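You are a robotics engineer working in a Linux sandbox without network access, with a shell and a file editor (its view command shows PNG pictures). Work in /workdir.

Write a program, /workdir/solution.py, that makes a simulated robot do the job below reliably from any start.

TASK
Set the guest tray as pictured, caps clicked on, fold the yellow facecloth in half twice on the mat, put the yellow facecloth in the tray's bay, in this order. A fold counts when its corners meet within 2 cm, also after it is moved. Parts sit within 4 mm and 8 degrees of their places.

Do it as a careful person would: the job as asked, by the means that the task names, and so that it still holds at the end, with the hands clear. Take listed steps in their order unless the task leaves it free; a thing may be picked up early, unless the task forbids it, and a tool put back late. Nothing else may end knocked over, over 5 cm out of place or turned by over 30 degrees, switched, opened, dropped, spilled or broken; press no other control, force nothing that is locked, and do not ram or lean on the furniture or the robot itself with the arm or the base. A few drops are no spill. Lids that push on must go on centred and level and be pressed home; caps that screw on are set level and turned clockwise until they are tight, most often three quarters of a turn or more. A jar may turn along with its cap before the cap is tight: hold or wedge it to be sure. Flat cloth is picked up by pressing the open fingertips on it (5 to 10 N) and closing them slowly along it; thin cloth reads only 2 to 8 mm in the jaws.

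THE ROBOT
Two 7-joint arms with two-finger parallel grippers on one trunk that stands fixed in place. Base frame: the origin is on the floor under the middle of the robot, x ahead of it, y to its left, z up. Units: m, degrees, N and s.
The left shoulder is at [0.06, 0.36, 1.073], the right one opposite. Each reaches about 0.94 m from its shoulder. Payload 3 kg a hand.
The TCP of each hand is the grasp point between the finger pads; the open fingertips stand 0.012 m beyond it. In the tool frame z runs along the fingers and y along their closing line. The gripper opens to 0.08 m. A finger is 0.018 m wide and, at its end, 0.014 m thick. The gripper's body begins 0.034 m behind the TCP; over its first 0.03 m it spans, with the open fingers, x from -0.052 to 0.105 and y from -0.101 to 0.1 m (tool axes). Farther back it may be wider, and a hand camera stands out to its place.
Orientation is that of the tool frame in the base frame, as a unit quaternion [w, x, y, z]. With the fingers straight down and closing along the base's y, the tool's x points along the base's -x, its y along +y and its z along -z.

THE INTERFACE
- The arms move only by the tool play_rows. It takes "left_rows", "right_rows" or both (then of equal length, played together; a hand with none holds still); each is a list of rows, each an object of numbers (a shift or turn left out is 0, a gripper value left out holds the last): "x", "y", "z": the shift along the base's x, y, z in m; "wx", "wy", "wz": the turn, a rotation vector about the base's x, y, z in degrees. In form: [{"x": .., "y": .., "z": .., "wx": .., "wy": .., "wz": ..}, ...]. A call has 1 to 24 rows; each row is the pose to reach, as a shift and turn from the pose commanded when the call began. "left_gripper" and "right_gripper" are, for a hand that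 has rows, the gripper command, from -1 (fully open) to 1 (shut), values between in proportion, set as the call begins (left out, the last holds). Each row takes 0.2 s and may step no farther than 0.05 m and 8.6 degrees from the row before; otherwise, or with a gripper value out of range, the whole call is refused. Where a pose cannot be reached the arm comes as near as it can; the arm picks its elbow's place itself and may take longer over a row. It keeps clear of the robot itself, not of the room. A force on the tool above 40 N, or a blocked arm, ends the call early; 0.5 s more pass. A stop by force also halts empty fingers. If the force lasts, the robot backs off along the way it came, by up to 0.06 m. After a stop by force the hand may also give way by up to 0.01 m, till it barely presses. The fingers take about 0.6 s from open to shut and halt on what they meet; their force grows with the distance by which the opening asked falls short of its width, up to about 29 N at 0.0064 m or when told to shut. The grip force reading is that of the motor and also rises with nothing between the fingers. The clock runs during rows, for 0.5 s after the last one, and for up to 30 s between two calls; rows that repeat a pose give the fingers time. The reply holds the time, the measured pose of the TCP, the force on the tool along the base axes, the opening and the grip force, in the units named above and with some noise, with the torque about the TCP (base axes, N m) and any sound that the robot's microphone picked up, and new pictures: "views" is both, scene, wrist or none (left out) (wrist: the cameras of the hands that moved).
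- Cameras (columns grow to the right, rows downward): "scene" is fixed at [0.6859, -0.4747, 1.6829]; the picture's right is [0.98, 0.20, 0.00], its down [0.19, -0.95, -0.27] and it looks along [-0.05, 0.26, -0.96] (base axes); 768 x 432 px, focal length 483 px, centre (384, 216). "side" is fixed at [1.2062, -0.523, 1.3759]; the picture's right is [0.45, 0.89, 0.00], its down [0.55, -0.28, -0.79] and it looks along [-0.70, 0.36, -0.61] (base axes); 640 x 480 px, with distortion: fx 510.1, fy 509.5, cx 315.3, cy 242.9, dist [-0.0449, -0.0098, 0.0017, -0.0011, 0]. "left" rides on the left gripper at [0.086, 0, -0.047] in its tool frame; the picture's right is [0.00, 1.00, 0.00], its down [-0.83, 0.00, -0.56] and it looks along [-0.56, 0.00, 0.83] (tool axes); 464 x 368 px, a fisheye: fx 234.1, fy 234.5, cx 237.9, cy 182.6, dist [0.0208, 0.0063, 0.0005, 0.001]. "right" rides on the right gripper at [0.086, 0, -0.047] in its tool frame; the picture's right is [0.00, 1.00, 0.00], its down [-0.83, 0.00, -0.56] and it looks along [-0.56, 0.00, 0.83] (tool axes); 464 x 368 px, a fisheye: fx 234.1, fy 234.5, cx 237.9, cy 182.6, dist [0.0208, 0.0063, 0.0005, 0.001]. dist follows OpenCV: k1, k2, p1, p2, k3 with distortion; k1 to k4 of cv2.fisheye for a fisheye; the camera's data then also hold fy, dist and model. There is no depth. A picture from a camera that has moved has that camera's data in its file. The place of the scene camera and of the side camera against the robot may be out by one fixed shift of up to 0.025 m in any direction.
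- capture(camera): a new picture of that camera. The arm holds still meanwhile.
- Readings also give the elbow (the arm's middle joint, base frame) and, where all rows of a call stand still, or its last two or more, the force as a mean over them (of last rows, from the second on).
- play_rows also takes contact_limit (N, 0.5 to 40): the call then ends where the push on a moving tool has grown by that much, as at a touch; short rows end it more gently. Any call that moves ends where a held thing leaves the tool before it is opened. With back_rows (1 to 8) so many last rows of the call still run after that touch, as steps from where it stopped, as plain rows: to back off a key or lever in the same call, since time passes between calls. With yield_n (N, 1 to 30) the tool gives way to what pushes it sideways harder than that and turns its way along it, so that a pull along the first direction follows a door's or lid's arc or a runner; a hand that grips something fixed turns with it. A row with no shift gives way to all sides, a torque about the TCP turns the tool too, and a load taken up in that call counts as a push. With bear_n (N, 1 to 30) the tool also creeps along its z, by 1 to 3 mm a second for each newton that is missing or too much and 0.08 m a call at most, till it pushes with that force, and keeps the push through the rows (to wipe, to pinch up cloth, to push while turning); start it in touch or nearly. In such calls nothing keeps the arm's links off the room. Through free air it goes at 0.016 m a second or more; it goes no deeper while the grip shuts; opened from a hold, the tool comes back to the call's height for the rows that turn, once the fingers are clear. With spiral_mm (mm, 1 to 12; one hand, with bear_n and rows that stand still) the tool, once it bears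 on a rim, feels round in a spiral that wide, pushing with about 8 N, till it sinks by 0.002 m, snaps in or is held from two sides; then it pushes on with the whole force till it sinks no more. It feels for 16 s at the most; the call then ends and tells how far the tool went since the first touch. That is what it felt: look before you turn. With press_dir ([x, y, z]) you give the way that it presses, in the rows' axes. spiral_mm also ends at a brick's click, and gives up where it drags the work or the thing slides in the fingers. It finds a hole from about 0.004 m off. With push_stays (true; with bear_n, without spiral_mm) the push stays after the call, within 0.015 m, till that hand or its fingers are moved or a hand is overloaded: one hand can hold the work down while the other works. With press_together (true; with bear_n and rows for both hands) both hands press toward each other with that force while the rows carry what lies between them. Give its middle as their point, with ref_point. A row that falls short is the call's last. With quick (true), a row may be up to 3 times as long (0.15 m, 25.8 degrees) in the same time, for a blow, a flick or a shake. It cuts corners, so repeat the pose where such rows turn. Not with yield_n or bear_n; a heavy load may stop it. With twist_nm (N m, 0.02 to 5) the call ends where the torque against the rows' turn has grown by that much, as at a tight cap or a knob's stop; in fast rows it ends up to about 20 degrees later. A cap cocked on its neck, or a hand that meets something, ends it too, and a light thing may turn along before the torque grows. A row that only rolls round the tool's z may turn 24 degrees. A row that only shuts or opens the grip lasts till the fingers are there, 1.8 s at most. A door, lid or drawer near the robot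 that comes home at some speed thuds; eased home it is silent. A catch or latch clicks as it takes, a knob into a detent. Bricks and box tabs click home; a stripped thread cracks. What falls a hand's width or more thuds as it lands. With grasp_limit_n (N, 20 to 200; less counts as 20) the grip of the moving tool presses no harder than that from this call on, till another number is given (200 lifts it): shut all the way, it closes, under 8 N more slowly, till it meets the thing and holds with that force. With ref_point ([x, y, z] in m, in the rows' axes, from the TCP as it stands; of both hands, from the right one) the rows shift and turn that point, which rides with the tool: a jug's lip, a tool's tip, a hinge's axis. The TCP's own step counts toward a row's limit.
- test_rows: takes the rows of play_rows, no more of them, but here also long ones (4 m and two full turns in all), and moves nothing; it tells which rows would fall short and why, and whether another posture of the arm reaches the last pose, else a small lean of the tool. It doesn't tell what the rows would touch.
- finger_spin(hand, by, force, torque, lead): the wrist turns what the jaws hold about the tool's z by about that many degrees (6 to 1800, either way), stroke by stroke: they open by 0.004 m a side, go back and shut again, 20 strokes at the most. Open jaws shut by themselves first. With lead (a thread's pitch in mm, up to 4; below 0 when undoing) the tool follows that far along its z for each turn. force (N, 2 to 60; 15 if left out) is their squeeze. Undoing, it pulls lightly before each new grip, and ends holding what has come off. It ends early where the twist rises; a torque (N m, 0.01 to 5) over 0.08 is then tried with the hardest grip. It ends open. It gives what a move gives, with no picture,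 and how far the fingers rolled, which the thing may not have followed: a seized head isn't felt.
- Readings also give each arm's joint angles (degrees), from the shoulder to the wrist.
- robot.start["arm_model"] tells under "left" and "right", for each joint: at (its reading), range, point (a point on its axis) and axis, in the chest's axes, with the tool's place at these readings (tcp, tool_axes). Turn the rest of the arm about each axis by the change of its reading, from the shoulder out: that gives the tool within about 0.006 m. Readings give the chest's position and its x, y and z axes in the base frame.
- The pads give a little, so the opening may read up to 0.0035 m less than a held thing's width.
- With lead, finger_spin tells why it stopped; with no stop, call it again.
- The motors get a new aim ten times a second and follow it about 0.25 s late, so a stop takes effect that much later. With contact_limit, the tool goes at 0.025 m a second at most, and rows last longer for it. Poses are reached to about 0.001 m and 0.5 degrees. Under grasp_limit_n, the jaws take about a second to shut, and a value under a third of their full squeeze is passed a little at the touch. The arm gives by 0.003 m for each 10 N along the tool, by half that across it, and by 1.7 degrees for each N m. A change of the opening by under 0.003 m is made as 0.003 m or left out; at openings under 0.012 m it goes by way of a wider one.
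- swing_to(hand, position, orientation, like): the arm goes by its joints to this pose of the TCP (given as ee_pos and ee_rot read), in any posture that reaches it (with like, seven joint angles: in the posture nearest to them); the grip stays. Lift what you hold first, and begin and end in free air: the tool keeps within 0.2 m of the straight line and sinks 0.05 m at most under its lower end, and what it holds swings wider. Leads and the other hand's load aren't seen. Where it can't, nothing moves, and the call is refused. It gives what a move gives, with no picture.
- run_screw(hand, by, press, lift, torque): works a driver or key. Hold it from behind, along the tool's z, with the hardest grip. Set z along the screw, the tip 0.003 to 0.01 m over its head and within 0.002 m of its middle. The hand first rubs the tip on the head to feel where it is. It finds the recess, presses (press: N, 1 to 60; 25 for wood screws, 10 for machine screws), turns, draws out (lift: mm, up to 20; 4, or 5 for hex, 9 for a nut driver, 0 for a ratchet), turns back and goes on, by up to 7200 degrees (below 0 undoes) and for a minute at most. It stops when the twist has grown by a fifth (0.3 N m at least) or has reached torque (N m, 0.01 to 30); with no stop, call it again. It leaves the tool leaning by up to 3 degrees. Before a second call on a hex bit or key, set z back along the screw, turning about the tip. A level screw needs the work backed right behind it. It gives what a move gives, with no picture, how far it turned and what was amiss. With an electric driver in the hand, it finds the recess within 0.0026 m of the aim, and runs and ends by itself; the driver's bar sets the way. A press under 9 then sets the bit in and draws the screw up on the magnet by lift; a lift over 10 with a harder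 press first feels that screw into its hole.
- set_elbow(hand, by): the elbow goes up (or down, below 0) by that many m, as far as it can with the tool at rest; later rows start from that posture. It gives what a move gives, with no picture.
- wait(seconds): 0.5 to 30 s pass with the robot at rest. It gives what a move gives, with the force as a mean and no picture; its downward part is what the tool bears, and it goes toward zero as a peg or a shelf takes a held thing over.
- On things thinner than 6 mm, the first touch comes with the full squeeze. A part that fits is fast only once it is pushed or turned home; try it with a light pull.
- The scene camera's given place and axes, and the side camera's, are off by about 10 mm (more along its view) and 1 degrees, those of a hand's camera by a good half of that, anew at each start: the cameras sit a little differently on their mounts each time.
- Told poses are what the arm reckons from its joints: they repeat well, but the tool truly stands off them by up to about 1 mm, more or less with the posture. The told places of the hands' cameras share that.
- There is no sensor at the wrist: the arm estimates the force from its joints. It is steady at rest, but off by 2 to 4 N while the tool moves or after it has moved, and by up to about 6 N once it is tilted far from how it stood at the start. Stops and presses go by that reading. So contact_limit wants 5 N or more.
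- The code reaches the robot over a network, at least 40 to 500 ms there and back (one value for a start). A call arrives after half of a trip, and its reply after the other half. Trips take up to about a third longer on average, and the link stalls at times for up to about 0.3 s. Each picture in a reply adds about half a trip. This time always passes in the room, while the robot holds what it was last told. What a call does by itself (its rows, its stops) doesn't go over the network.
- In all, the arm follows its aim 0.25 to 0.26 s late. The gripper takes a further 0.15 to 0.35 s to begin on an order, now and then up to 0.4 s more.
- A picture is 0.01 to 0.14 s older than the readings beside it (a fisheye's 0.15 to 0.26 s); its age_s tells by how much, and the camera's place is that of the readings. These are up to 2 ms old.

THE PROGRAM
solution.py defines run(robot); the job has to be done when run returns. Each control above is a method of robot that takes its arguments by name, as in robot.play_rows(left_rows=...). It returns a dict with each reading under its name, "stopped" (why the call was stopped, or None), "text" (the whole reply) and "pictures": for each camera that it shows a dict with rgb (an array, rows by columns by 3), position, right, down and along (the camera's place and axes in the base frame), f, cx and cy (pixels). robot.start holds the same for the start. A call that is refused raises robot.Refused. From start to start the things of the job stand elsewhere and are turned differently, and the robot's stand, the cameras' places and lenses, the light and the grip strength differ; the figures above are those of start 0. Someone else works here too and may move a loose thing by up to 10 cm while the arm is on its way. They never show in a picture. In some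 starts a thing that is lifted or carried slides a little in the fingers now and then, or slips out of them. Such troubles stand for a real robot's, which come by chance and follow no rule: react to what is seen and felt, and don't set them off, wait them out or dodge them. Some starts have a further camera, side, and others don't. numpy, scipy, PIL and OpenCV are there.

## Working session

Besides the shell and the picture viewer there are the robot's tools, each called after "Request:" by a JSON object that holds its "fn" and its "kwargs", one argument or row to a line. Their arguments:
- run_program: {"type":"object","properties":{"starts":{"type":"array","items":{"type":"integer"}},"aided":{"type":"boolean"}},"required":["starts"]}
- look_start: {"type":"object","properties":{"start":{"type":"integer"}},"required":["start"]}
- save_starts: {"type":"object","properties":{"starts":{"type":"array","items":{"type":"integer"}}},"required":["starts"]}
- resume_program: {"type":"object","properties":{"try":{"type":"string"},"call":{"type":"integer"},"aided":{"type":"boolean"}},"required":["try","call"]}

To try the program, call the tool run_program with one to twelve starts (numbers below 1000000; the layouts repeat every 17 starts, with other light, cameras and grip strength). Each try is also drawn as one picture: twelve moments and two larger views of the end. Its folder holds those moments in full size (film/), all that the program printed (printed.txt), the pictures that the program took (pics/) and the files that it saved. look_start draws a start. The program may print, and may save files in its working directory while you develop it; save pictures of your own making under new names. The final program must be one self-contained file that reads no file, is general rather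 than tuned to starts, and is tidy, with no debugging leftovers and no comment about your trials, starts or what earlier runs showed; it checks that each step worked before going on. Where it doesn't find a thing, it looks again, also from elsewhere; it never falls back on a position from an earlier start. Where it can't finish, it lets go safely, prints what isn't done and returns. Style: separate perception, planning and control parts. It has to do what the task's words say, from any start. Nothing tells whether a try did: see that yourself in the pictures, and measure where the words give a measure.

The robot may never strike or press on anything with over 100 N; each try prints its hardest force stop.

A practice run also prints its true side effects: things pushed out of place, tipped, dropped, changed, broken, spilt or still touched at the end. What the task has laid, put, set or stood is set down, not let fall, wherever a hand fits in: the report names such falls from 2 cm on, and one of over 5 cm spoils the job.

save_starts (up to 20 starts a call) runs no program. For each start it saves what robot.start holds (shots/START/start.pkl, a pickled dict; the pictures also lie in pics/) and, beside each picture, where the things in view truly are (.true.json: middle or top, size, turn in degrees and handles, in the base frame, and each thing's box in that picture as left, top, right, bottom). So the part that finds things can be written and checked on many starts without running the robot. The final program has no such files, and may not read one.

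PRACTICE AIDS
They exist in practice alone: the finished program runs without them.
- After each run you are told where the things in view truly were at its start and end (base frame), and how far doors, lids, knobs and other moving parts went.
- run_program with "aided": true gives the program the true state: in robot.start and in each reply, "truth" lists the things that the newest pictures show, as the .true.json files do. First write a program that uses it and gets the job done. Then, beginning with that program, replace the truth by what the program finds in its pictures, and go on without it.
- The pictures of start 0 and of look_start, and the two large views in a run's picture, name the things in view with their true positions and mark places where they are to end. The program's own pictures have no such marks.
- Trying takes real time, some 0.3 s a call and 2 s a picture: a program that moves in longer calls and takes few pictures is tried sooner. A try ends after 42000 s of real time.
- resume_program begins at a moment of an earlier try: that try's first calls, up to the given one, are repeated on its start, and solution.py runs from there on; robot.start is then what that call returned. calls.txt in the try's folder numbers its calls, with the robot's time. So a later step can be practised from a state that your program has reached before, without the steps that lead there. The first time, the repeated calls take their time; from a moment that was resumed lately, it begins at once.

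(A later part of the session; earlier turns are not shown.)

Request:
{"fn": "run_program", "kwargs": {
  "starts": [0,3,8,13],
  "aided": true
}}

```text
start 0: the program ran to its end; ended at 55 s after 30 calls; force stops 0; side effects: none; picture: runs/012_start0/film.png
truly, at the start (base frame, m): soap dish middle [0.908, -0.235, 0.749], turned -1.0 degrees; soap rest middle [0.868, -0.304, 0.746], turned 9.0 degrees; guest soap middle [0.785, -0.288, 0.749], turned 75.0 degrees; cotton pot middle [0.824, -0.214, 0.763], turned -2.0 degrees; pot lid middle [0.716, -0.33, 0.749], turned -91.0 degrees; shampoo bottle middle [0.661, -0.209, 0.78], turned 4.0 degrees; lotion bottle middle [0.709, -0.258, 0.78], turned 7.0 degrees; shower gel bottle middle [0.71, -0.208, 0.78], turned 11.0 degrees; bath oil bottle middle [0.597, -0.219, 0.78], turned -13.0 degrees; bottle cap middle [0.565, -0.337, 0.748], turned 169.0 degrees; bottle cap middle [0.66, -0.311, 0.748], turned 43.0 degrees; bottle cap middle [0.614, -0.274, 0.748], turned -103.0 degrees; bottle cap middle [0.665, -0.265, 0.748], turned 0.0 degrees; yellow facecloth middle [0.431, -0.164, 0.771], its own corners [[0.386, -0.255, 0.753], [0.436, -0.189, 0.746], [0.484, -0.079, 0.812], [0.371, -0.232, 0.766]], 22% lying open; mat top [0.415, -0.164, 0.743], turned 0.0 degrees; tray's bay top [0.685, -0.084, 0.748], turned 0.0 degrees
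truly, at the end (base frame, m): soap dish middle [0.908, -0.235, 0.749], turned -1.0 degrees; soap rest middle [0.868, -0.304, 0.746], turned 9.0 degrees; guest soap middle [0.785, -0.288, 0.749], turned 75.0 degrees; cotton pot middle [0.824, -0.214, 0.763], turned -2.0 degrees; pot lid middle [0.716, -0.33, 0.749], turned -91.0 degrees; shampoo bottle middle [0.661, -0.209, 0.78], turned 4.0 degrees; lotion bottle middle [0.709, -0.258, 0.78], turned 7.0 degrees; shower gel bottle middle [0.71, -0.208, 0.78], turned 11.0 degrees; bath oil bottle middle [0.597, -0.219, 0.78], turned -13.0 degrees; bottle cap middle [0.565, -0.337, 0.748], turned 169.0 degrees; bottle cap middle [0.66, -0.311, 0.748], turned 43.0 degrees; bottle cap middle [0.614, -0.274, 0.748], turned -103.0 degrees; bottle cap middle [0.665, -0.265, 0.748], turned 0.0 degrees; yellow facecloth middle [0.431, -0.164, 0.771], its own corners [[0.386, -0.255, 0.753], [0.436, -0.189, 0.746], [0.484, -0.079, 0.812], [0.371, -0.232, 0.766]], 22% lying open; mat top [0.415, -0.164, 0.743], turned 0.0 degrees; tray's bay top [0.685, -0.084, 0.748], turned 0.0 degrees
the cloth was not found

start 3: the program ran to its end; ended at 47 s after 29 calls; force stops 0; side effects: none; picture: runs/012_start3/film.png
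truly, at the start (base frame, m): soap dish middle [0.785, -0.522, 0.749], turned -44.0 degrees; soap rest middle [0.737, -0.594, 0.746], turned -69.0 degrees; guest soap middle [0.668, -0.521, 0.749], turned -111.0 degrees; cotton pot middle [0.701, -0.444, 0.763], turned -42.0 degrees; pot lid middle [0.615, -0.469, 0.749], turned -46.0 degrees; shampoo bottle middle [0.57, -0.332, 0.78], turned -26.0 degrees; lotion bottle middle [0.578, -0.514, 0.78], turned 15.0 degrees; shower gel bottle middle [0.625, -0.381, 0.78], turned 12.0 degrees; bath oil bottle middle [0.543, -0.278, 0.78], turned 112.0 degrees; bottle cap middle [0.546, -0.464, 0.748], turned 38.0 degrees; bottle cap middle [0.556, -0.409, 0.748], turned 10.0 degrees; bottle cap middle [0.523, -0.371, 0.748], turned 15.0 degrees; bottle cap middle [0.453, -0.363, 0.748], turned -175.0 degrees; yellow facecloth middle [0.491, -0.085, 0.767], its own corners [[0.397, -0.123, 0.752], [0.478, -0.105, 0.746], [0.609, -0.163, 0.757], [0.404, -0.081, 0.766]], 29% lying open; mat top [0.46, -0.126, 0.743], turned -45.0 degrees; tray's bay top [0.708, -0.26, 0.748], turned -45.0 degrees
truly, at the end (base frame, m): soap dish middle [0.785, -0.522, 0.749], turned -44.0 degrees; soap rest middle [0.737, -0.594, 0.746], turned -69.0 degrees; guest soap middle [0.668, -0.521, 0.749], turned -111.0 degrees; cotton pot middle [0.701, -0.444, 0.763], turned -42.0 degrees; pot lid middle [0.615, -0.469, 0.749], turned -46.0 degrees; shampoo bottle middle [0.57, -0.332, 0.78], turned -26.0 degrees; lotion bottle middle [0.578, -0.514, 0.78], turned 15.0 degrees; shower gel bottle middle [0.625, -0.381, 0.78], turned 12.0 degrees; bath oil bottle middle [0.543, -0.278, 0.78], turned 112.0 degrees; bottle cap middle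 [0.546, -0.464, 0.748], turned 38.0 degrees; bottle cap middle [0.556, -0.409, 0.748], turned 10.0 degrees; bottle cap middle [0.523, -0.371, 0.748], turned 15.0 degrees; bottle cap middle [0.453, -0.363, 0.748], turned -175.0 degrees; yellow facecloth middle [0.491, -0.085, 0.767], its own corners [[0.397, -0.123, 0.752], [0.478, -0.105, 0.746], [0.609, -0.163, 0.757], [0.404, -0.081, 0.766]], 29% lying open; mat top [0.46, -0.126, 0.743], turned -45.0 degrees; tray's bay top [0.708, -0.26, 0.748], turned -45.0 degrees
the cloth was not found

start 8: the program crashed; ended at 608 s after 367 calls; force stops 2, the hardest at 40 N; side effects: none; picture: runs/012_start8/film.png
truly, at the start (base frame, m): soap dish middle [0.907, -0.134, 0.749], turned -1.0 degrees; soap rest middle [0.908, -0.224, 0.746], turned -84.0 degrees; guest soap middle [0.831, -0.225, 0.749], turned 119.0 degrees; cotton pot middle [0.804, -0.12, 0.763], turned 24.0 degrees; pot lid middle [0.732, -0.173, 0.749], turned 171.0 degrees; shampoo bottle middle [0.645, -0.113, 0.78], turned 8.0 degrees; lotion bottle middle [0.742, -0.108, 0.78], turned 13.0 degrees; shower gel bottle middle [0.741, -0.242, 0.78], turned -7.0 degrees; bath oil bottle middle [0.595, -0.103, 0.78], turned 1.0 degrees; bottle cap middle [0.583, -0.243, 0.748], turned 132.0 degrees; bottle cap middle [0.668, -0.178, 0.748], turned -15.0 degrees; bottle cap middle [0.584, -0.17, 0.748], turned 151.0 degrees; bottle cap middle [0.67, -0.232, 0.748], turned -81.0 degrees; yellow facecloth middle [0.386, -0.041, 0.765], its own corners [[0.3, -0.092, 0.752], [0.378, -0.061, 0.746], [0.521, -0.095, 0.764], [0.295, -0.06, 0.759]], 31% lying open; mat top [0.415, -0.064, 0.743], turned 0.0 degrees; tray's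 bay top [0.685, 0.016, 0.748], turned 0.0 degrees
truly, at the end (base frame, m): soap dish middle [0.815, -0.018, 0.757], turned 1.0 degrees; soap rest middle [0.816, -0.019, 0.758], turned 1.0 degrees; guest soap middle [0.815, -0.019, 0.773], turned -180.0 degrees; cotton pot middle [0.898, -0.017, 0.771], turned 52.0 degrees; pot lid middle [0.897, -0.017, 0.796], turned -159.0 degrees; shampoo bottle middle [0.789, 0.071, 0.788], turned 68.0 degrees; lotion bottle middle [0.83, 0.072, 0.788], turned 165.0 degrees; shower gel bottle middle [0.87, 0.073, 0.788], turned 68.0 degrees; bath oil bottle middle [0.911, 0.073, 0.788], turned -30.0 degrees; bottle cap middle [0.789, 0.071, 0.825], turned 105.0 degrees; bottle cap middle [0.83, 0.072, 0.825], turned -3.0 degrees; bottle cap middle [0.87, 0.073, 0.825], turned 107.0 degrees; bottle cap middle [0.911, 0.073, 0.825], turned -141.0 degrees; yellow facecloth middle [0.377, -0.161, 0.767], its own corners [[0.304, -0.213, 0.757], [0.365, -0.207, 0.746], [0.473, -0.14, 0.746], [0.293, -0.164, 0.746]], 24% lying open; mat top [0.415, -0.064, 0.743], turned 0.0 degrees; tray's bay top [0.681, 0.019, 0.748], turned 1.0 degrees
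Traceback (most recent call last):
  File "solution.py", line 1421, in run
    t.return_tray()
    ~~~~~~~~~~~~~^^
  File "solution.py", line 1254, in return_tray
    self.slide_tray(self.home, 0.004)
    ~~~~~~~~~~~~~~~^^^^^^^^^^^^^^^^^^
  File "solution.py", line 1302, in slide_tray
    raise Trouble("the tray could not be slid")
<run_path>.Trouble: the tray could not be slid

start 13: the program ran to its end; ended at 516 s after 288 calls; force stops 0; side effects: none; picture: runs/012_start13/film.png
truly, at the start (base frame, m): soap dish middle [0.866, -0.468, 0.749], turned -54.0 degrees; soap rest middle [0.823, -0.522, 0.746], turned -49.0 degrees; guest soap middle [0.726, -0.448, 0.749], turned 145.0 degrees; cotton pot middle [0.792, -0.395, 0.763], turned -139.0 degrees; pot lid middle [0.701, -0.333, 0.749], turned 101.0 degrees; shampoo bottle middle [0.646, -0.25, 0.78], turned -51.0 degrees; lotion bottle middle [0.798, -0.616, 0.78], turned 112.0 degrees; shower gel bottle middle [0.571, -0.292, 0.78], turned -10.0 degrees; bath oil bottle middle [0.496, -0.298, 0.78], turned -167.0 degrees; bottle cap middle [0.563, -0.361, 0.748], turned 44.0 degrees; bottle cap middle [0.611, -0.336, 0.748], turned 144.0 degrees; bottle cap middle [0.65, -0.446, 0.748], turned -52.0 degrees; bottle cap middle [0.63, -0.386, 0.748], turned -73.0 degrees; yellow facecloth middle [0.51, -0.086, 0.766], its own corners [[0.41, -0.091, 0.757], [0.492, -0.101, 0.746], [0.613, -0.194, 0.757], [0.423, -0.063, 0.765]], 30% lying open; mat top [0.531, -0.056, 0.743], turned -45.0 degrees; tray's bay top [0.778, -0.19, 0.748], turned -45.0 degrees
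truly, at the end (base frame, m): soap dish middle [0.845, -0.309, 0.757], turned 135.0 degrees; soap rest middle [0.844, -0.309, 0.758], turned 135.0 degrees; guest soap middle [0.844, -0.308, 0.773], turned 135.0 degrees; cotton pot middle [0.906, -0.367, 0.771], turned -139.0 degrees; pot lid middle [0.906, -0.367, 0.796], turned 117.0 degrees; shampoo bottle middle [0.892, -0.227, 0.788], turned -35.0 degrees; lotion bottle middle [0.921, -0.256, 0.788], turned -143.0 degrees; shower gel bottle middle [0.949, -0.284, 0.788], turned 71.0 degrees; bath oil bottle middle [0.978, -0.313, 0.788], turned -92.0 degrees; bottle cap middle [0.892, -0.227, 0.825], turned 104.0 degrees; bottle cap middle [0.921, -0.256, 0.825], turned -171.0 degrees; bottle cap middle [0.949, -0.284, 0.825], turned 20.0 degrees; bottle cap middle [0.978, -0.313, 0.825], turned -14.0 degrees; yellow facecloth middle [0.417, -0.142, 0.766], its own corners [[0.389, -0.043, 0.746], [0.388, -0.149, 0.746], [0.402, -0.259, 0.747], [0.379, -0.159, 0.744]], 26% lying open; mat top [0.531, -0.056, 0.743], turned -45.0 degrees; tray's bay top [0.779, -0.187, 0.748], turned -45.0 degrees
```

```bash
cd /workdir; grep -E "^>|STOP|sound|click|thud" runs/012_start13/log.txt | cut -c1-200 | head -150
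```

```text
> calibrated 0.8387
> cloth 537 185 [-0.082 -0.106] [0.146 0.032]
 #33 n=2 t=64.1 {'contact_limit': 8} r [0.4476, -0.1125, 0.7717] F[0.5, -0.6, 3.9] w11.2 g14 STOP stopped in row 2 (right hand): the force on the tool changed by as much as was asked; the commanded po
> cloth 478 0 [-0.1   -0.232] [ 0.056 -0.052]
> tray error [0.3574 0.0036] 0.0866
> tray error [ 0.01   -0.0006] 0.0155
> move teal bottle True [  0.      0.      0.055 105.      0.      0.   ] 0.0520 [0.0313 0.1275]
> CHECK seen teal bottle err mm [-1.4  1.4 -0. ] yaw 6.0 tilt est 0.0 true 0
> tray seen True
> CHECK tray  err mm [-0.4  0.8 -0. ] yaw 0.1 tilt est 0.0 true None
> CHECK held teal bottle err mm [-2.   1.4 -0.7] yaw 6.7 tilt est 0.2 true 1
> CHECK refit 0.59 teal bottle err mm [-1.8  0.5 -1.7] yaw 6.7 tilt est 2.7 true 1
> gap -0.0011
> placed teal bottle True
> CHECK placed teal bottle err mm [-0.6  0.3  1. ] yaw -7.8 tilt est 0.0 true 0
> move pink bottle True [ 0.     0.     0.055 75.     0.     0.   ] 0.0520 [0.0701 0.1287]
> CHECK seen pink bottle err mm [-0.   1.8 -0. ] yaw 23.0 tilt est 0.0 true 0
> tray seen True
> CHECK tray  err mm [-1.6  0.2 -0. ] yaw -0.1 tilt est 0.0 true None
> CHECK held pink bottle err mm [-1.7  0.7  0.1] yaw 22.2 tilt est 0.1 true 0
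> CHECK refit 0.71 pink bottle err mm [-1.1 -0.4 -0.3] yaw 22.2 tilt est 1.3 true 0
> gap -0.0011
> placed pink bottle True
> CHECK placed pink bottle err mm [ 0.3 -0.9  1. ] yaw -82.1 tilt est 0.0 true 0
> move cream bottle True [  0.      0.      0.055 105.      0.      0.   ] 0.0520 [0.1107 0.1271]
> CHECK seen cream bottle err mm [-1.6  1.8 -0. ] yaw -35.0 tilt est 0.0 true 0
> tray seen True
> CHECK tray  err mm [-1.5  0.1 -0. ] yaw -0.1 tilt est 0.0 true None
> CHECK held cream bottle err mm [-1.7  0.6  0.3] yaw -35.2 tilt est 0.4 true 1
> CHECK refit 0.56 cream bottle err mm [-1.5 -0.4  0.1] yaw -35.2 tilt est 0.2 true 1
> gap -0.0015
> placed cream bottle False
> CHECK placed cream bottle err mm [-1.9  0.8  2. ] yaw 70.0 tilt est 0.0 true 0
> move orange bottle True [  0.      0.      0.055 105.      0.      0.   ] 0.0520 [0.1514 0.1275]
> CHECK seen orange bottle err mm [-0.5  1.9 -0. ] yaw -58.0 tilt est 0.0 true 0
> tray seen True
> CHECK tray  err mm [-0.7  0.8 -0. ] yaw -0.2 tilt est 0.0 true None
> CHECK held orange bottle err mm [-2.2  0.9 -0.2] yaw -58.2 tilt est 0.2 true 1
> CHECK refit 0.49 orange bottle err mm [-1.7 -0.  -2.1] yaw -58.2 tilt est 2.4 true 1
> gap -0.0020
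> placed orange bottle True
> CHECK placed orange bottle err mm [ 0.8 -0.2  2. ] yaw 47.0 tilt est 0.0 true 0
> move teal cap True [ 0.      0.      0.0138 90.      0.      0.    ] 0.0460 [0.0322 0.1259]
> CHECK seen teal cap err mm [-0.1  3.1  0.5] yaw -89.0 tilt est 0.0 true 0
> tray seen True
> CHECK tray  err mm [-1.7  0.4 -0. ] yaw -0.2 tilt est 0.0 true None
> base seen True
> CHECK base teal bottle err mm [-0.4  0.   1. ] yaw -8.2 tilt est 0.0 true 0
> CHECK held teal cap err mm [-2.6  1.2 -0.7] yaw -88.5 tilt est 0.2 true 0
> CHECK refit 0.79 teal cap err mm [-4.3  0.7 -1.1] yaw -88.5 tilt est 2.1 true 0
 #123 n=2 t=218.8 {'contact_limit': 7} r [0.6439, 0.0121, 0.8342] F[0.7, 1.1, 2.3] w23.4 g23 STOP stopped in row 2 (right hand): the force on the tool changed by as much as was asked; the commanded po
> gap 0.0030
> gap after press -0.0014
> placed teal cap True
> CHECK placed teal cap err mm [-2.4  1.3 -1.5] yaw 30.9 tilt est 0.0 true 0
> move pink cap True [  0.       0.       0.0138 105.       0.       0.    ] 0.0460 [0.0725 0.1275]
> CHECK seen pink cap err mm [-0.6  1.8  0.5] yaw -9.0 tilt est 0.0 true 0
> tray seen True
> CHECK tray  err mm [-1.9  1.  -0. ] yaw -0.1 tilt est 0.0 true None
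> base seen True
> CHECK base pink bottle err mm [-1.  -0.1  1. ] yaw -82.1 tilt est 0.0 true 0
> CHECK held pink cap err mm [-2.   0.5  0.3] yaw -8.9 tilt est 0.3 true 0
> CHECK refit 0.89 pink cap err mm [-2.9  0.1  0.3] yaw -8.9 tilt est 2.1 true 0
 #139 n=2 t=245.7 {'contact_limit': 7} r [0.6722, -0.016, 0.8324] F[1.0, 1.0, 1.6] w23.4 g23 STOP stopped in row 2 (right hand): the force on the tool changed by as much as was asked; the commanded po
> gap 0.0023
> gap after press -0.0003
> placed pink cap True
> CHECK placed pink cap err mm [-3.4  1.2 -0.5] yaw -53.1 tilt est 0.0 true 0
> move cream cap True [ 0.      0.      0.0138 90.      0.      0.    ] 0.0460 [0.1106 0.128 ]
> CHECK seen cream cap err mm [-0.3  2.3  0.5] yaw 7.0 tilt est 0.0 true 0
> tray seen True
> CHECK tray  err mm [-1.4  0.7 -0. ] yaw -0.2 tilt est 0.0 true None
> base seen True
> CHECK base cream bottle err mm [ 0.1 -0.4  2. ] yaw 69.8 tilt est 0.0 true 0
> CHECK held cream cap err mm [-2.3  1.1 -0.7] yaw 7.7 tilt est 0.1 true 0
> CHECK refit 0.76 cream cap err mm [-2.9  0.4 -0.3] yaw 7.7 tilt est 3.6 true 0
 #154 n=2 t=271.9 {'contact_limit': 7} r [0.7012, -0.0461, 0.8426] F[0.6, 0.9, 1.0] w23.0 g23 STOP stopped in row 2 (right hand): the force on the tool changed by as much as was asked; the commanded p
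> gap 0.0121
> gap after spiral 0.0013
> gap after press -0.0009
> placed cream cap True
> CHECK placed cream cap err mm [-2.1  0.7 -0.5] yaw -65.2 tilt est 0.0 true 0
> move orange cap True [ 0.      0.      0.0138 90.      0.      0.    ] 0.0460 [0.1546 0.1271]
> CHECK seen orange cap err mm [-0.5  3.1  0.5] yaw 28.0 tilt est 0.0 true 0
> tray seen True
> CHECK tray  err mm [-0.3  1.5 -0. ] yaw -0.2 tilt est 0.0 true None
> base seen True
> CHECK base orange bottle err mm [0.6 0.2 2. ] yaw 46.8 tilt est 0.0 true 0
> CHECK held orange cap err mm [-2.6  1.3  0.5] yaw 28.0 tilt est 0.4 true 1
> CHECK refit 0.73 orange cap err mm [-3.6  0.3  0.2] yaw 27.9 tilt est 2.5 true 1
 #171 n=2 t=316.7 {'contact_limit': 7} r [0.7317, -0.0746, 0.8328] F[-1.2, 1.9, 1.0] w23.4 g23 STOP stopped in row 2 (right hand): the force on the tool changed by as much as was asked; the commanded 
> gap 0.0024
> gap after press -0.0009
> placed orange cap False
> CHECK placed orange cap err mm [ 1.   1.  -0.5] yaw -30.1 tilt est 0.0 true 0
> move soap dish False [0.0173 0.0235 0.018  0.     0.     0.    ] 0.0130 [0.34  0.042]
> CHECK seen soap dish err mm [-1.7 -0.6  0.5] yaw -0.1 tilt est 0.0 true 0
> move soap dish True [ 0.      0.      0.0245 90.      0.      0.    ] 0.0800 [0.0548 0.0388]
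> CHECK seen soap dish err mm [-1.7 -0.   0.5] yaw -0.2 tilt est 0.0 true 0
> tray seen True
> CHECK tray  err mm [-0.3  3.4 -0. ] yaw -0.1 tilt est 0.0 true None
> CHECK held soap dish err mm [-0.4  1.2 -0.2] yaw -0.7 tilt est 0.3 true 0
> CHECK refit 0.88 soap dish err mm [-0.7  1.9 -0.2] yaw -0.7 tilt est 1.4 true 0
 #198 n=1 t=363.6 {'contact_limit': 7} r [0.5995, -0.0662, 0.7799] F[-0.3, 0.6, 1.4] w69.5 g23 STOP stopped in row 1 (right hand): the force on the tool changed by as much as was asked; the commanded 
> gap 0.0045
 #199 n=3 t=370.3 {'bear_n': 9, 'spiral_mm': 5} r [0.5975, -0.0682, 0.7748] F[0.1, 0.7, -0.2] w69.5 g23 STOP stopped in row 3 (right hand): it sank and bears again, or is held from two sides; the comm
> gap after spiral -0.0006
> placed soap dish True
> CHECK placed soap dish err mm [-0.2  1.8  1.5] yaw -0.4 tilt est 0.0 true 0
> move soap rest False [  0.      0.      0.014 180.      0.      0.   ] 0.0640 [0.28  0.062]
> CHECK seen soap rest err mm [-0.9  0.2 -0. ] yaw -0.1 tilt est 0.0 true 0
 #211 n=1 t=391.9 {'contact_limit': 7} r [0.7732, -0.211, 0.754] F[0.3, 0.6, 1.0] w41.4 g23 STOP stopped in row 1 (right hand): the force on the tool changed by as much as was asked; the commanded pos
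> move soap rest True [  0.       0.       0.0185 270.       0.       0.    ] 0.0780 [0.0544 0.0381]
> CHECK seen soap rest err mm [-2.4 -0.1 -0. ] yaw -0.1 tilt est 0.0 true 0
> tray seen True
> CHECK tray  err mm [ 0.2  3.9 -0. ] yaw -0.5 tilt est 0.0 true None
> CHECK held soap rest err mm [-0.   2.7  0. ] yaw 0.5 tilt est 0.3 true 0
> CHECK refit 0.72 soap rest err mm [-1.   2.9  0.3] yaw 1.0 tilt est 0.9 true 0
 #225 n=2 t=415.4 {'contact_limit': 7} r [0.5969, -0.0679, 0.7876] F[-0.6, 0.8, 0.0] w60.8 g23 STOP stopped in row 2 (right hand): the force on the tool changed by as much as was asked; the commanded 
> gap 0.0147
 #226 n=3 t=419.5 {'bear_n': 9, 'spiral_mm': 5} r [0.5975, -0.0678, 0.7812] F[0.7, 1.7, 1.8] w60.8 g24 STOP stopped in row 3 (right hand): it sank and bears again, or is held from two sides; the comma
> gap after spiral 0.0083
> placed soap rest True
> CHECK placed soap rest err mm [-0.4  1.6 -0. ] yaw -0.5 tilt est 0.0 true 0
> move soap True [ 0.      0.      0.0185 90.      0.      0.    ] 0.0660 [0.055  0.0371]
> CHECK seen soap err mm [-0.8  2.6 -0. ] yaw -0.1 tilt est 0.0 true 0
> tray seen True
> CHECK tray  err mm [-0.1  3.7 -0. ] yaw -0.2 tilt est 0.0 true None
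> CHECK held soap err mm [0.2 2.7 0.4] yaw -0.5 tilt est 0.4 true 1
> CHECK refit 0.89 soap err mm [-0.6  4.3 -0.4] yaw -0.5 tilt est 2.5 true 1
> gap -0.0002
> placed soap True
> CHECK placed soap err mm [-0.5  2.  -0. ] yaw -0.6 tilt est 0.0 true 0
> move cotton pot True [ 0.     0.     0.036 90.     0.     0.   ] 0.0660 [0.1378 0.0398]
> CHECK seen cotton pot err mm [-1.   3.4 -0. ] yaw -86.0 tilt est 0.0 true 0
> tray seen True
> CHECK tray  err mm [-0.   3.1 -0. ] yaw -0.0 tilt est 0.0 true None
> CHECK held cotton pot err mm [-1.1  3.5  0. ] yaw -86.0 tilt est 0.1 true 0
> CHECK refit 0.75 cotton pot err mm [-1.6  4.6 -1.4] yaw -86.0 tilt est 3.4 true 0
> gap -0.0018
> placed cotton pot True
> CHECK placed cotton pot err mm [-0.7  1.3  2. ] yaw -85.9 tilt est 0.0 true 0
> move pot lid True [ 0.     0.     0.017 90.     0.     0.   ] 0.0680 [0.1381 0.0383]
> CHECK seen pot lid err mm [-0.6  1.9 -0. ] yaw 34.0 tilt est 0.0 true 0
> tray seen True
> CHECK tray  err mm [-0.3  2.6 -0. ] yaw -0.1 tilt est 0.0 true None
> base seen True
> CHECK base cotton pot err mm [-0.6  0.5  2. ] yaw -86.1 tilt est 0.0 true 0
> CHECK held pot lid err mm [-1.5  2.3  0.5] yaw 34.1 tilt est 0.1 true 0
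> CHECK refit 0.44 pot lid err mm [-1.9  0.9  1.9] yaw 34.1 tilt est 5.6 true 0
```

```bash
cd /workdir && grep -E "^> (CHECK|gap|tray error|move|placed.*False)|STOP.*passed" runs/012_start8/log.txt | grep -v "CHECK tray\|CHECK held\|refit" | cut -c1-170; tail -32 runs/012_start8/log.txt | cut -c1-200
```

```text
> tray error [0.3568 0.0028] 0.2760
> tray error [0.1277 0.0017] 0.7762
 #56 n=5 t=103.8 {'right_gripper': 1.0} r [0.3709, 0.0122, 0.7638] F[1.2, 0.1, -0.2] w4.0 g25 STOP stopped in row 2 (right hand): the force on the tool passed its limit a
> tray error [0.0088 0.0045] -0.1602
> move teal bottle True [ 0.     0.     0.055 30.     0.     0.   ] 0.0520 [0.0303 0.1322]
> CHECK seen teal bottle err mm [-1.3 -0.9 -0. ] yaw -8.0 tilt est 0.0 true 0
> gap -0.0011
> CHECK placed teal bottle err mm [-0.8 -3.8  1. ] yaw -68.1 tilt est 0.0 true 0
> move pink bottle True [ 0.     0.     0.055 30.     0.     0.   ] 0.0520 [0.0707 0.1338]
> CHECK seen pink bottle err mm [-0.4 -1.5 -0. ] yaw -13.0 tilt est 0.0 true 0
> gap -0.0018
> placed pink bottle False
> CHECK placed pink bottle err mm [-0.8 -0.5  1. ] yaw 17.0 tilt est 0.0 true 0
> move cream bottle True [ 0.     0.     0.055 60.     0.     0.   ] 0.0520 [0.1117 0.1327]
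> CHECK seen cream bottle err mm [-1.5 -1.1 -0. ] yaw 7.0 tilt est 0.0 true 0
> gap -0.0011
> CHECK placed cream bottle err mm [ 0.8 -1.9  2. ] yaw -68.0 tilt est 0.0 true 0
> move orange bottle True [ 0.     0.     0.055 75.     0.     0.   ] 0.0520 [0.1523 0.1333]
> CHECK seen orange bottle err mm [-1.  -1.6 -0. ] yaw -1.0 tilt est 0.0 true 0
> gap 0.0149
> gap after spiral -0.0021
> placed orange bottle False
> CHECK placed orange bottle err mm [-0.2  1.   2. ] yaw 30.1 tilt est 0.0 true 0
> move teal cap True [ 0.      0.      0.0138 60.      0.      0.    ] 0.0460 [0.0307 0.1307]
> CHECK seen teal cap err mm [-1.  -0.5  0.5] yaw 48.0 tilt est 0.0 true 0
 #129 n=5 t=218.5 {'contact_limit': 10} r [0.5814, -0.243, 0.7555] F[0.5, -0.5, 3.3] w45.7 g0 STOP stopped in row 5 (right hand): the force on the tool passed its limit a
> CHECK base teal bottle err mm [-1.4 -1.2  1. ] yaw -68.7 tilt est 0.0 true 0
> gap 0.0026
> gap after press -0.0026
> CHECK placed teal cap err mm [-0.3  0.1 -1.5] yaw 75.0 tilt est 0.0 true 0
> move pink cap True [ 0.      0.      0.0138 45.      0.      0.    ] 0.0460 [0.0716 0.1337]
> CHECK seen pink cap err mm [0.1 0.  0.5] yaw 15.0 tilt est 0.0 true 0
> move pink cap True [ 0.      0.      0.0138 45.      0.      0.    ] 0.0460 [0.0716 0.1337]
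> CHECK seen pink cap err mm [-0.2 -1.8  0.5] yaw 18.0 tilt est 0.0 true 0
> move pink cap True [ 0.      0.      0.0138 15.      0.      0.    ] 0.0460 [0.0716 0.1337]
> CHECK seen pink cap err mm [ 1.  -0.5  0.5] yaw 18.0 tilt est 0.0 true 0
> CHECK base pink bottle err mm [-1.5 -1.1  1. ] yaw 16.6 tilt est 0.0 true 0
> gap 0.0015
> gap after press -0.0010
> CHECK placed pink cap err mm [ 0.5  1.1 -0.5] yaw 3.8 tilt est 0.0 true 0
> move cream cap True [ 0.      0.      0.0138 60.      0.      0.    ] 0.0460 [0.1138 0.1322]
> CHECK seen cream cap err mm [-0.6 -0.2  0.5] yaw 29.0 tilt est 0.0 true 0
> CHECK base cream bottle err mm [-1.5 -0.8  2. ] yaw -68.0 tilt est 0.0 true 0
> gap 0.0019
> gap after press -0.0037
> CHECK placed cream cap err mm [-0.7  1.1 -0.5] yaw 72.9 tilt est 0.0 true 0
> move orange cap True [ 0.      0.      0.0138 60.      0.      0.    ] 0.0460 [0.1533 0.1341]
> CHECK seen orange cap err mm [-1.1  0.1  0.5] yaw 81.0 tilt est 0.0 true 0
> CHECK base orange bottle err mm [-2.4 -0.4  2. ] yaw 30.0 tilt est 0.0 true 0
> gap 0.0118
> gap after spiral -0.0000
> gap after press -0.0008
> CHECK placed orange cap err mm [-0.7  1.3 -0.5] yaw -38.0 tilt est 0.0 true 0
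> move cotton pot False [ 0.     0.     0.036 60.     0.     0.   ] 0.0660 [0.32  0.022]
> CHECK seen cotton pot err mm [-0.2  0.8 -0. ] yaw -24.0 tilt est 0.0 true 0
> move soap dish False [ -0.0173  -0.0235   0.018  180.     -25.       0.    ] 0.0130 [ 0.2   -0.138]
> CHECK seen soap dish err mm [-0.2 -1.9  0.5] yaw 0.4 tilt est 0.0 true 0
> move soap dish True [ 0.      0.      0.0245 90.      0.      0.    ] 0.0800 [0.0564 0.0451]
> CHECK seen soap dish err mm [0.7 0.2 0.5] yaw 0.3 tilt est 0.0 true 0
> gap 0.0031
> placed soap dish False
> CHECK placed soap dish err mm [-0.1 -0.3  1.5] yaw 0.2 tilt est 0.0 true 0
> move soap rest False [  0.       0.       0.0185  90.     -25.       0.    ] 0.0780 [ 0.2   -0.138]
> CHECK seen soap rest err mm [-0.3 -1.4 -0. ] yaw 0.4 tilt est 0.0 true 0
> move soap rest True [  0.       0.       0.0185 270.       0.       0.    ] 0.0780 [0.0557 0.044 ]
> CHECK seen soap rest err mm [ 1.   0.1 -0. ] yaw 0.3 tilt est 0.0 true 0
> gap 0.0088
> CHECK placed soap rest err mm [-0.8 -1.1 -0. ] yaw -0.2 tilt est 0.0 true 0
> move soap True [  0.       0.       0.0185 270.       0.       0.    ] 0.0660 [0.056  0.0432]
> CHECK seen soap err mm [ 0.7  0.8 -0. ] yaw 0.0 tilt est 0.0 true 0
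> gap 0.0009
> CHECK placed soap err mm [-0.9 -1.4 -0. ] yaw 0.6 tilt est 0.0 true 0
> move cotton pot True [ 0.     0.     0.036 75.     0.     0.   ] 0.0660 [0.1381 0.0443]
> CHECK seen cotton pot err mm [ 0.2  0.1 -0. ] yaw -39.0 tilt est 0.0 true 0
> gap 0.0060
> CHECK placed cotton pot err mm [-0.2 -1.6  2. ] yaw -52.7 tilt est 0.0 true 0
> move pot lid True [ 0.     0.     0.017 60.     0.     0.   ] 0.0680 [0.1376 0.0426]
> CHECK seen pot lid err mm [-0.8 -0.3 -0. ] yaw 9.0 tilt est 0.0 true 0
> CHECK base cotton pot err mm [-0.6 -2.1  2. ] yaw -53.0 tilt est 0.0 true 0
> gap -0.0010
> gap after press -0.0051
> CHECK placed pot lid err mm [-1.4 -1.4  1. ] yaw -20.8 tilt est 0.0 true 0
> tray error [-0.3477  0.004 ] -0.1931
> tray error [-0.0065  0.0017] 0.8306
> tray error [-0.0044  0.0033] 0.8332
> tray error [-0.0052  0.0008] 0.9265
> tray error [-0.004   0.0027] 0.8359
 #338 n=2 t=562.7  r [0.5966, 0.0175, 0.777] F[-1.6, 2.1, -3.5] w4.0 g26  stops so far: 2, the hardest at 40 N
 #339 n=3 t=563.9 {'contact_limit': 14} r [0.5969, 0.0169, 0.7608] F[-1.7, 2.2, -2.1] w4.0 g25  stops so far: 2, the hardest at 40 N
 #340 n=5 t=566.3 {'right_gripper': 0.25} r [0.5969, 0.0169, 0.7607] F[1.7, 1.2, 1.1] w29.9 g0  stops so far: 2, the hardest at 40 N
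 #341 n=4 t=567.7  r [0.5991, 0.0164, 0.8233] F[1.4, 0.3, -1.2] w29.9 g0  stops so far: 2, the hardest at 40 N
 #342 n=11 t=570.5 {'right_gripper': -1.0} r [0.7254, -0.0437, 0.9257] F[1.3, -1.1, -1.1] w79.9 g0  stops so far: 2, the hardest at 40 N
 #343 capture right tray error [-0.0044  0.0033]
> tray error [-0.0052  0.0008] 0.9265
 #344 n=12 t=573.7 {'right_gripper': 0.25} r [0.595, 0.0154, 0.8011] F[2.7, 0.4, 0.8] w29.5 g0  stops so far: 2, the hardest at 40 N
 #345 n=1 t=574.5  r [0.5959, 0.0145, 0.801] F[3.6, 1.4, 2.3] w29.5 g0  stops so far: 2, the hardest at 40 N
 #346 n=3 t=576.7 {'contact_limit': 10} r [0.5946, 0.0135, 0.7609] F[3.3, -0.6, 2.4] w29.5 g0  stops so far: 2, the hardest at 40 N
 #347 n=5 t=578.7 {'right_gripper': 1.0} r [0.595, 0.0146, 0.7609] F[4.8, 0.1, 3.8] w4.0 g25  stops so far: 2, the hardest at 40 N
 #348 n=1 t=579.4  r [0.595, 0.0146, 0.7609] F[4.9, -0.1, 3.9] w4.0 g25  stops so far: 2, the hardest at 40 N
 #349 n=2 t=580.4  r [0.5947, 0.0141, 0.7745] F[4.0, -0.5, -4.1] w4.0 g25  stops so far: 2, the hardest at 40 N
 #350 n=2 t=581.4  r [0.5961, 0.0163, 0.7756] F[-2.3, -0.8, -3.7] w4.0 g25  stops so far: 2, the hardest at 40 N
 #351 n=3 t=582.5 {'contact_limit': 14} r [0.5972, 0.0159, 0.7612] F[-2.6, -2.1, -2.7] w4.0 g25  stops so far: 2, the hardest at 40 N
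 #352 n=5 t=584.9 {'right_gripper': 0.25} r [0.5972, 0.016, 0.7609] F[1.8, -1.2, 0.3] w29.9 g0  stops so far: 2, the hardest at 40 N
 #353 n=4 t=586.3  r [0.5995, 0.0159, 0.823] F[1.9, -0.4, -1.8] w29.9 g0  stops so far: 2, the hardest at 40 N
 #354 n=11 t=589.2 {'right_gripper': -1.0} r [0.7258, -0.045, 0.9256] F[2.3, 0.0, 0.9] w79.9 g0  stops so far: 2, the hardest at 40 N
 #355 capture right tray error [-0.0052  0.0008]
> tray error [-0.004   0.0027] 0.8359
 #356 n=12 t=592.4 {'right_gripper': 0.25} r [0.5965, 0.0181, 0.8013] F[2.6, 0.4, 0.2] w30.4 g0  stops so far: 2, the hardest at 40 N
 #357 n=1 t=593.1  r [0.5961, 0.0164, 0.8012] F[1.6, -0.2, 0.1] w30.4 g0  stops so far: 2, the hardest at 40 N
 #358 n=3 t=595.3 {'contact_limit': 10} r [0.5962, 0.0162, 0.7608] F[2.0, 0.0, -0.3] w30.4 g0  stops so far: 2, the hardest at 40 N
 #359 n=5 t=597.3 {'right_gripper': 1.0} r [0.5964, 0.016, 0.7608] F[4.0, -0.1, 0.6] w4.0 g25  stops so far: 2, the hardest at 40 N
 #360 n=1 t=598.1  r [0.5964, 0.016, 0.7608] F[4.2, -0.1, 0.5] w4.0 g25  stops so far: 2, the hardest at 40 N
 #361 n=2 t=599.0  r [0.5966, 0.0164, 0.7745] F[8.2, 0.5, -4.4] w4.0 g25  stops so far: 2, the hardest at 40 N
 #362 n=2 t=600.0  r [0.5968, 0.0161, 0.7761] F[-2.3, -1.2, -3.0] w4.0 g25  stops so far: 2, the hardest at 40 N
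 #363 n=3 t=601.2 {'contact_limit': 14} r [0.5972, 0.016, 0.761] F[-4.0, 0.5, -3.5] w4.0 g25  stops so far: 2, the hardest at 40 N
 #364 n=5 t=603.6 {'right_gripper': 0.25} r [0.5972, 0.016, 0.7609] F[0.8, 0.9, -0.4] w29.9 g0  stops so far: 2, the hardest at 40 N
 #365 n=4 t=605.0  r [0.5993, 0.0158, 0.8227] F[2.1, 0.2, -0.4] w29.9 g0  stops so far: 2, the hardest at 40 N
 #366 n=11 t=607.9 {'right_gripper': -1.0} r [0.7262, -0.044, 0.927] F[0.7, -0.5, -0.3] w79.7 g0  stops so far: 2, the hardest at 40 N
 #367 capture right tray error [-0.004   0.0027]
```

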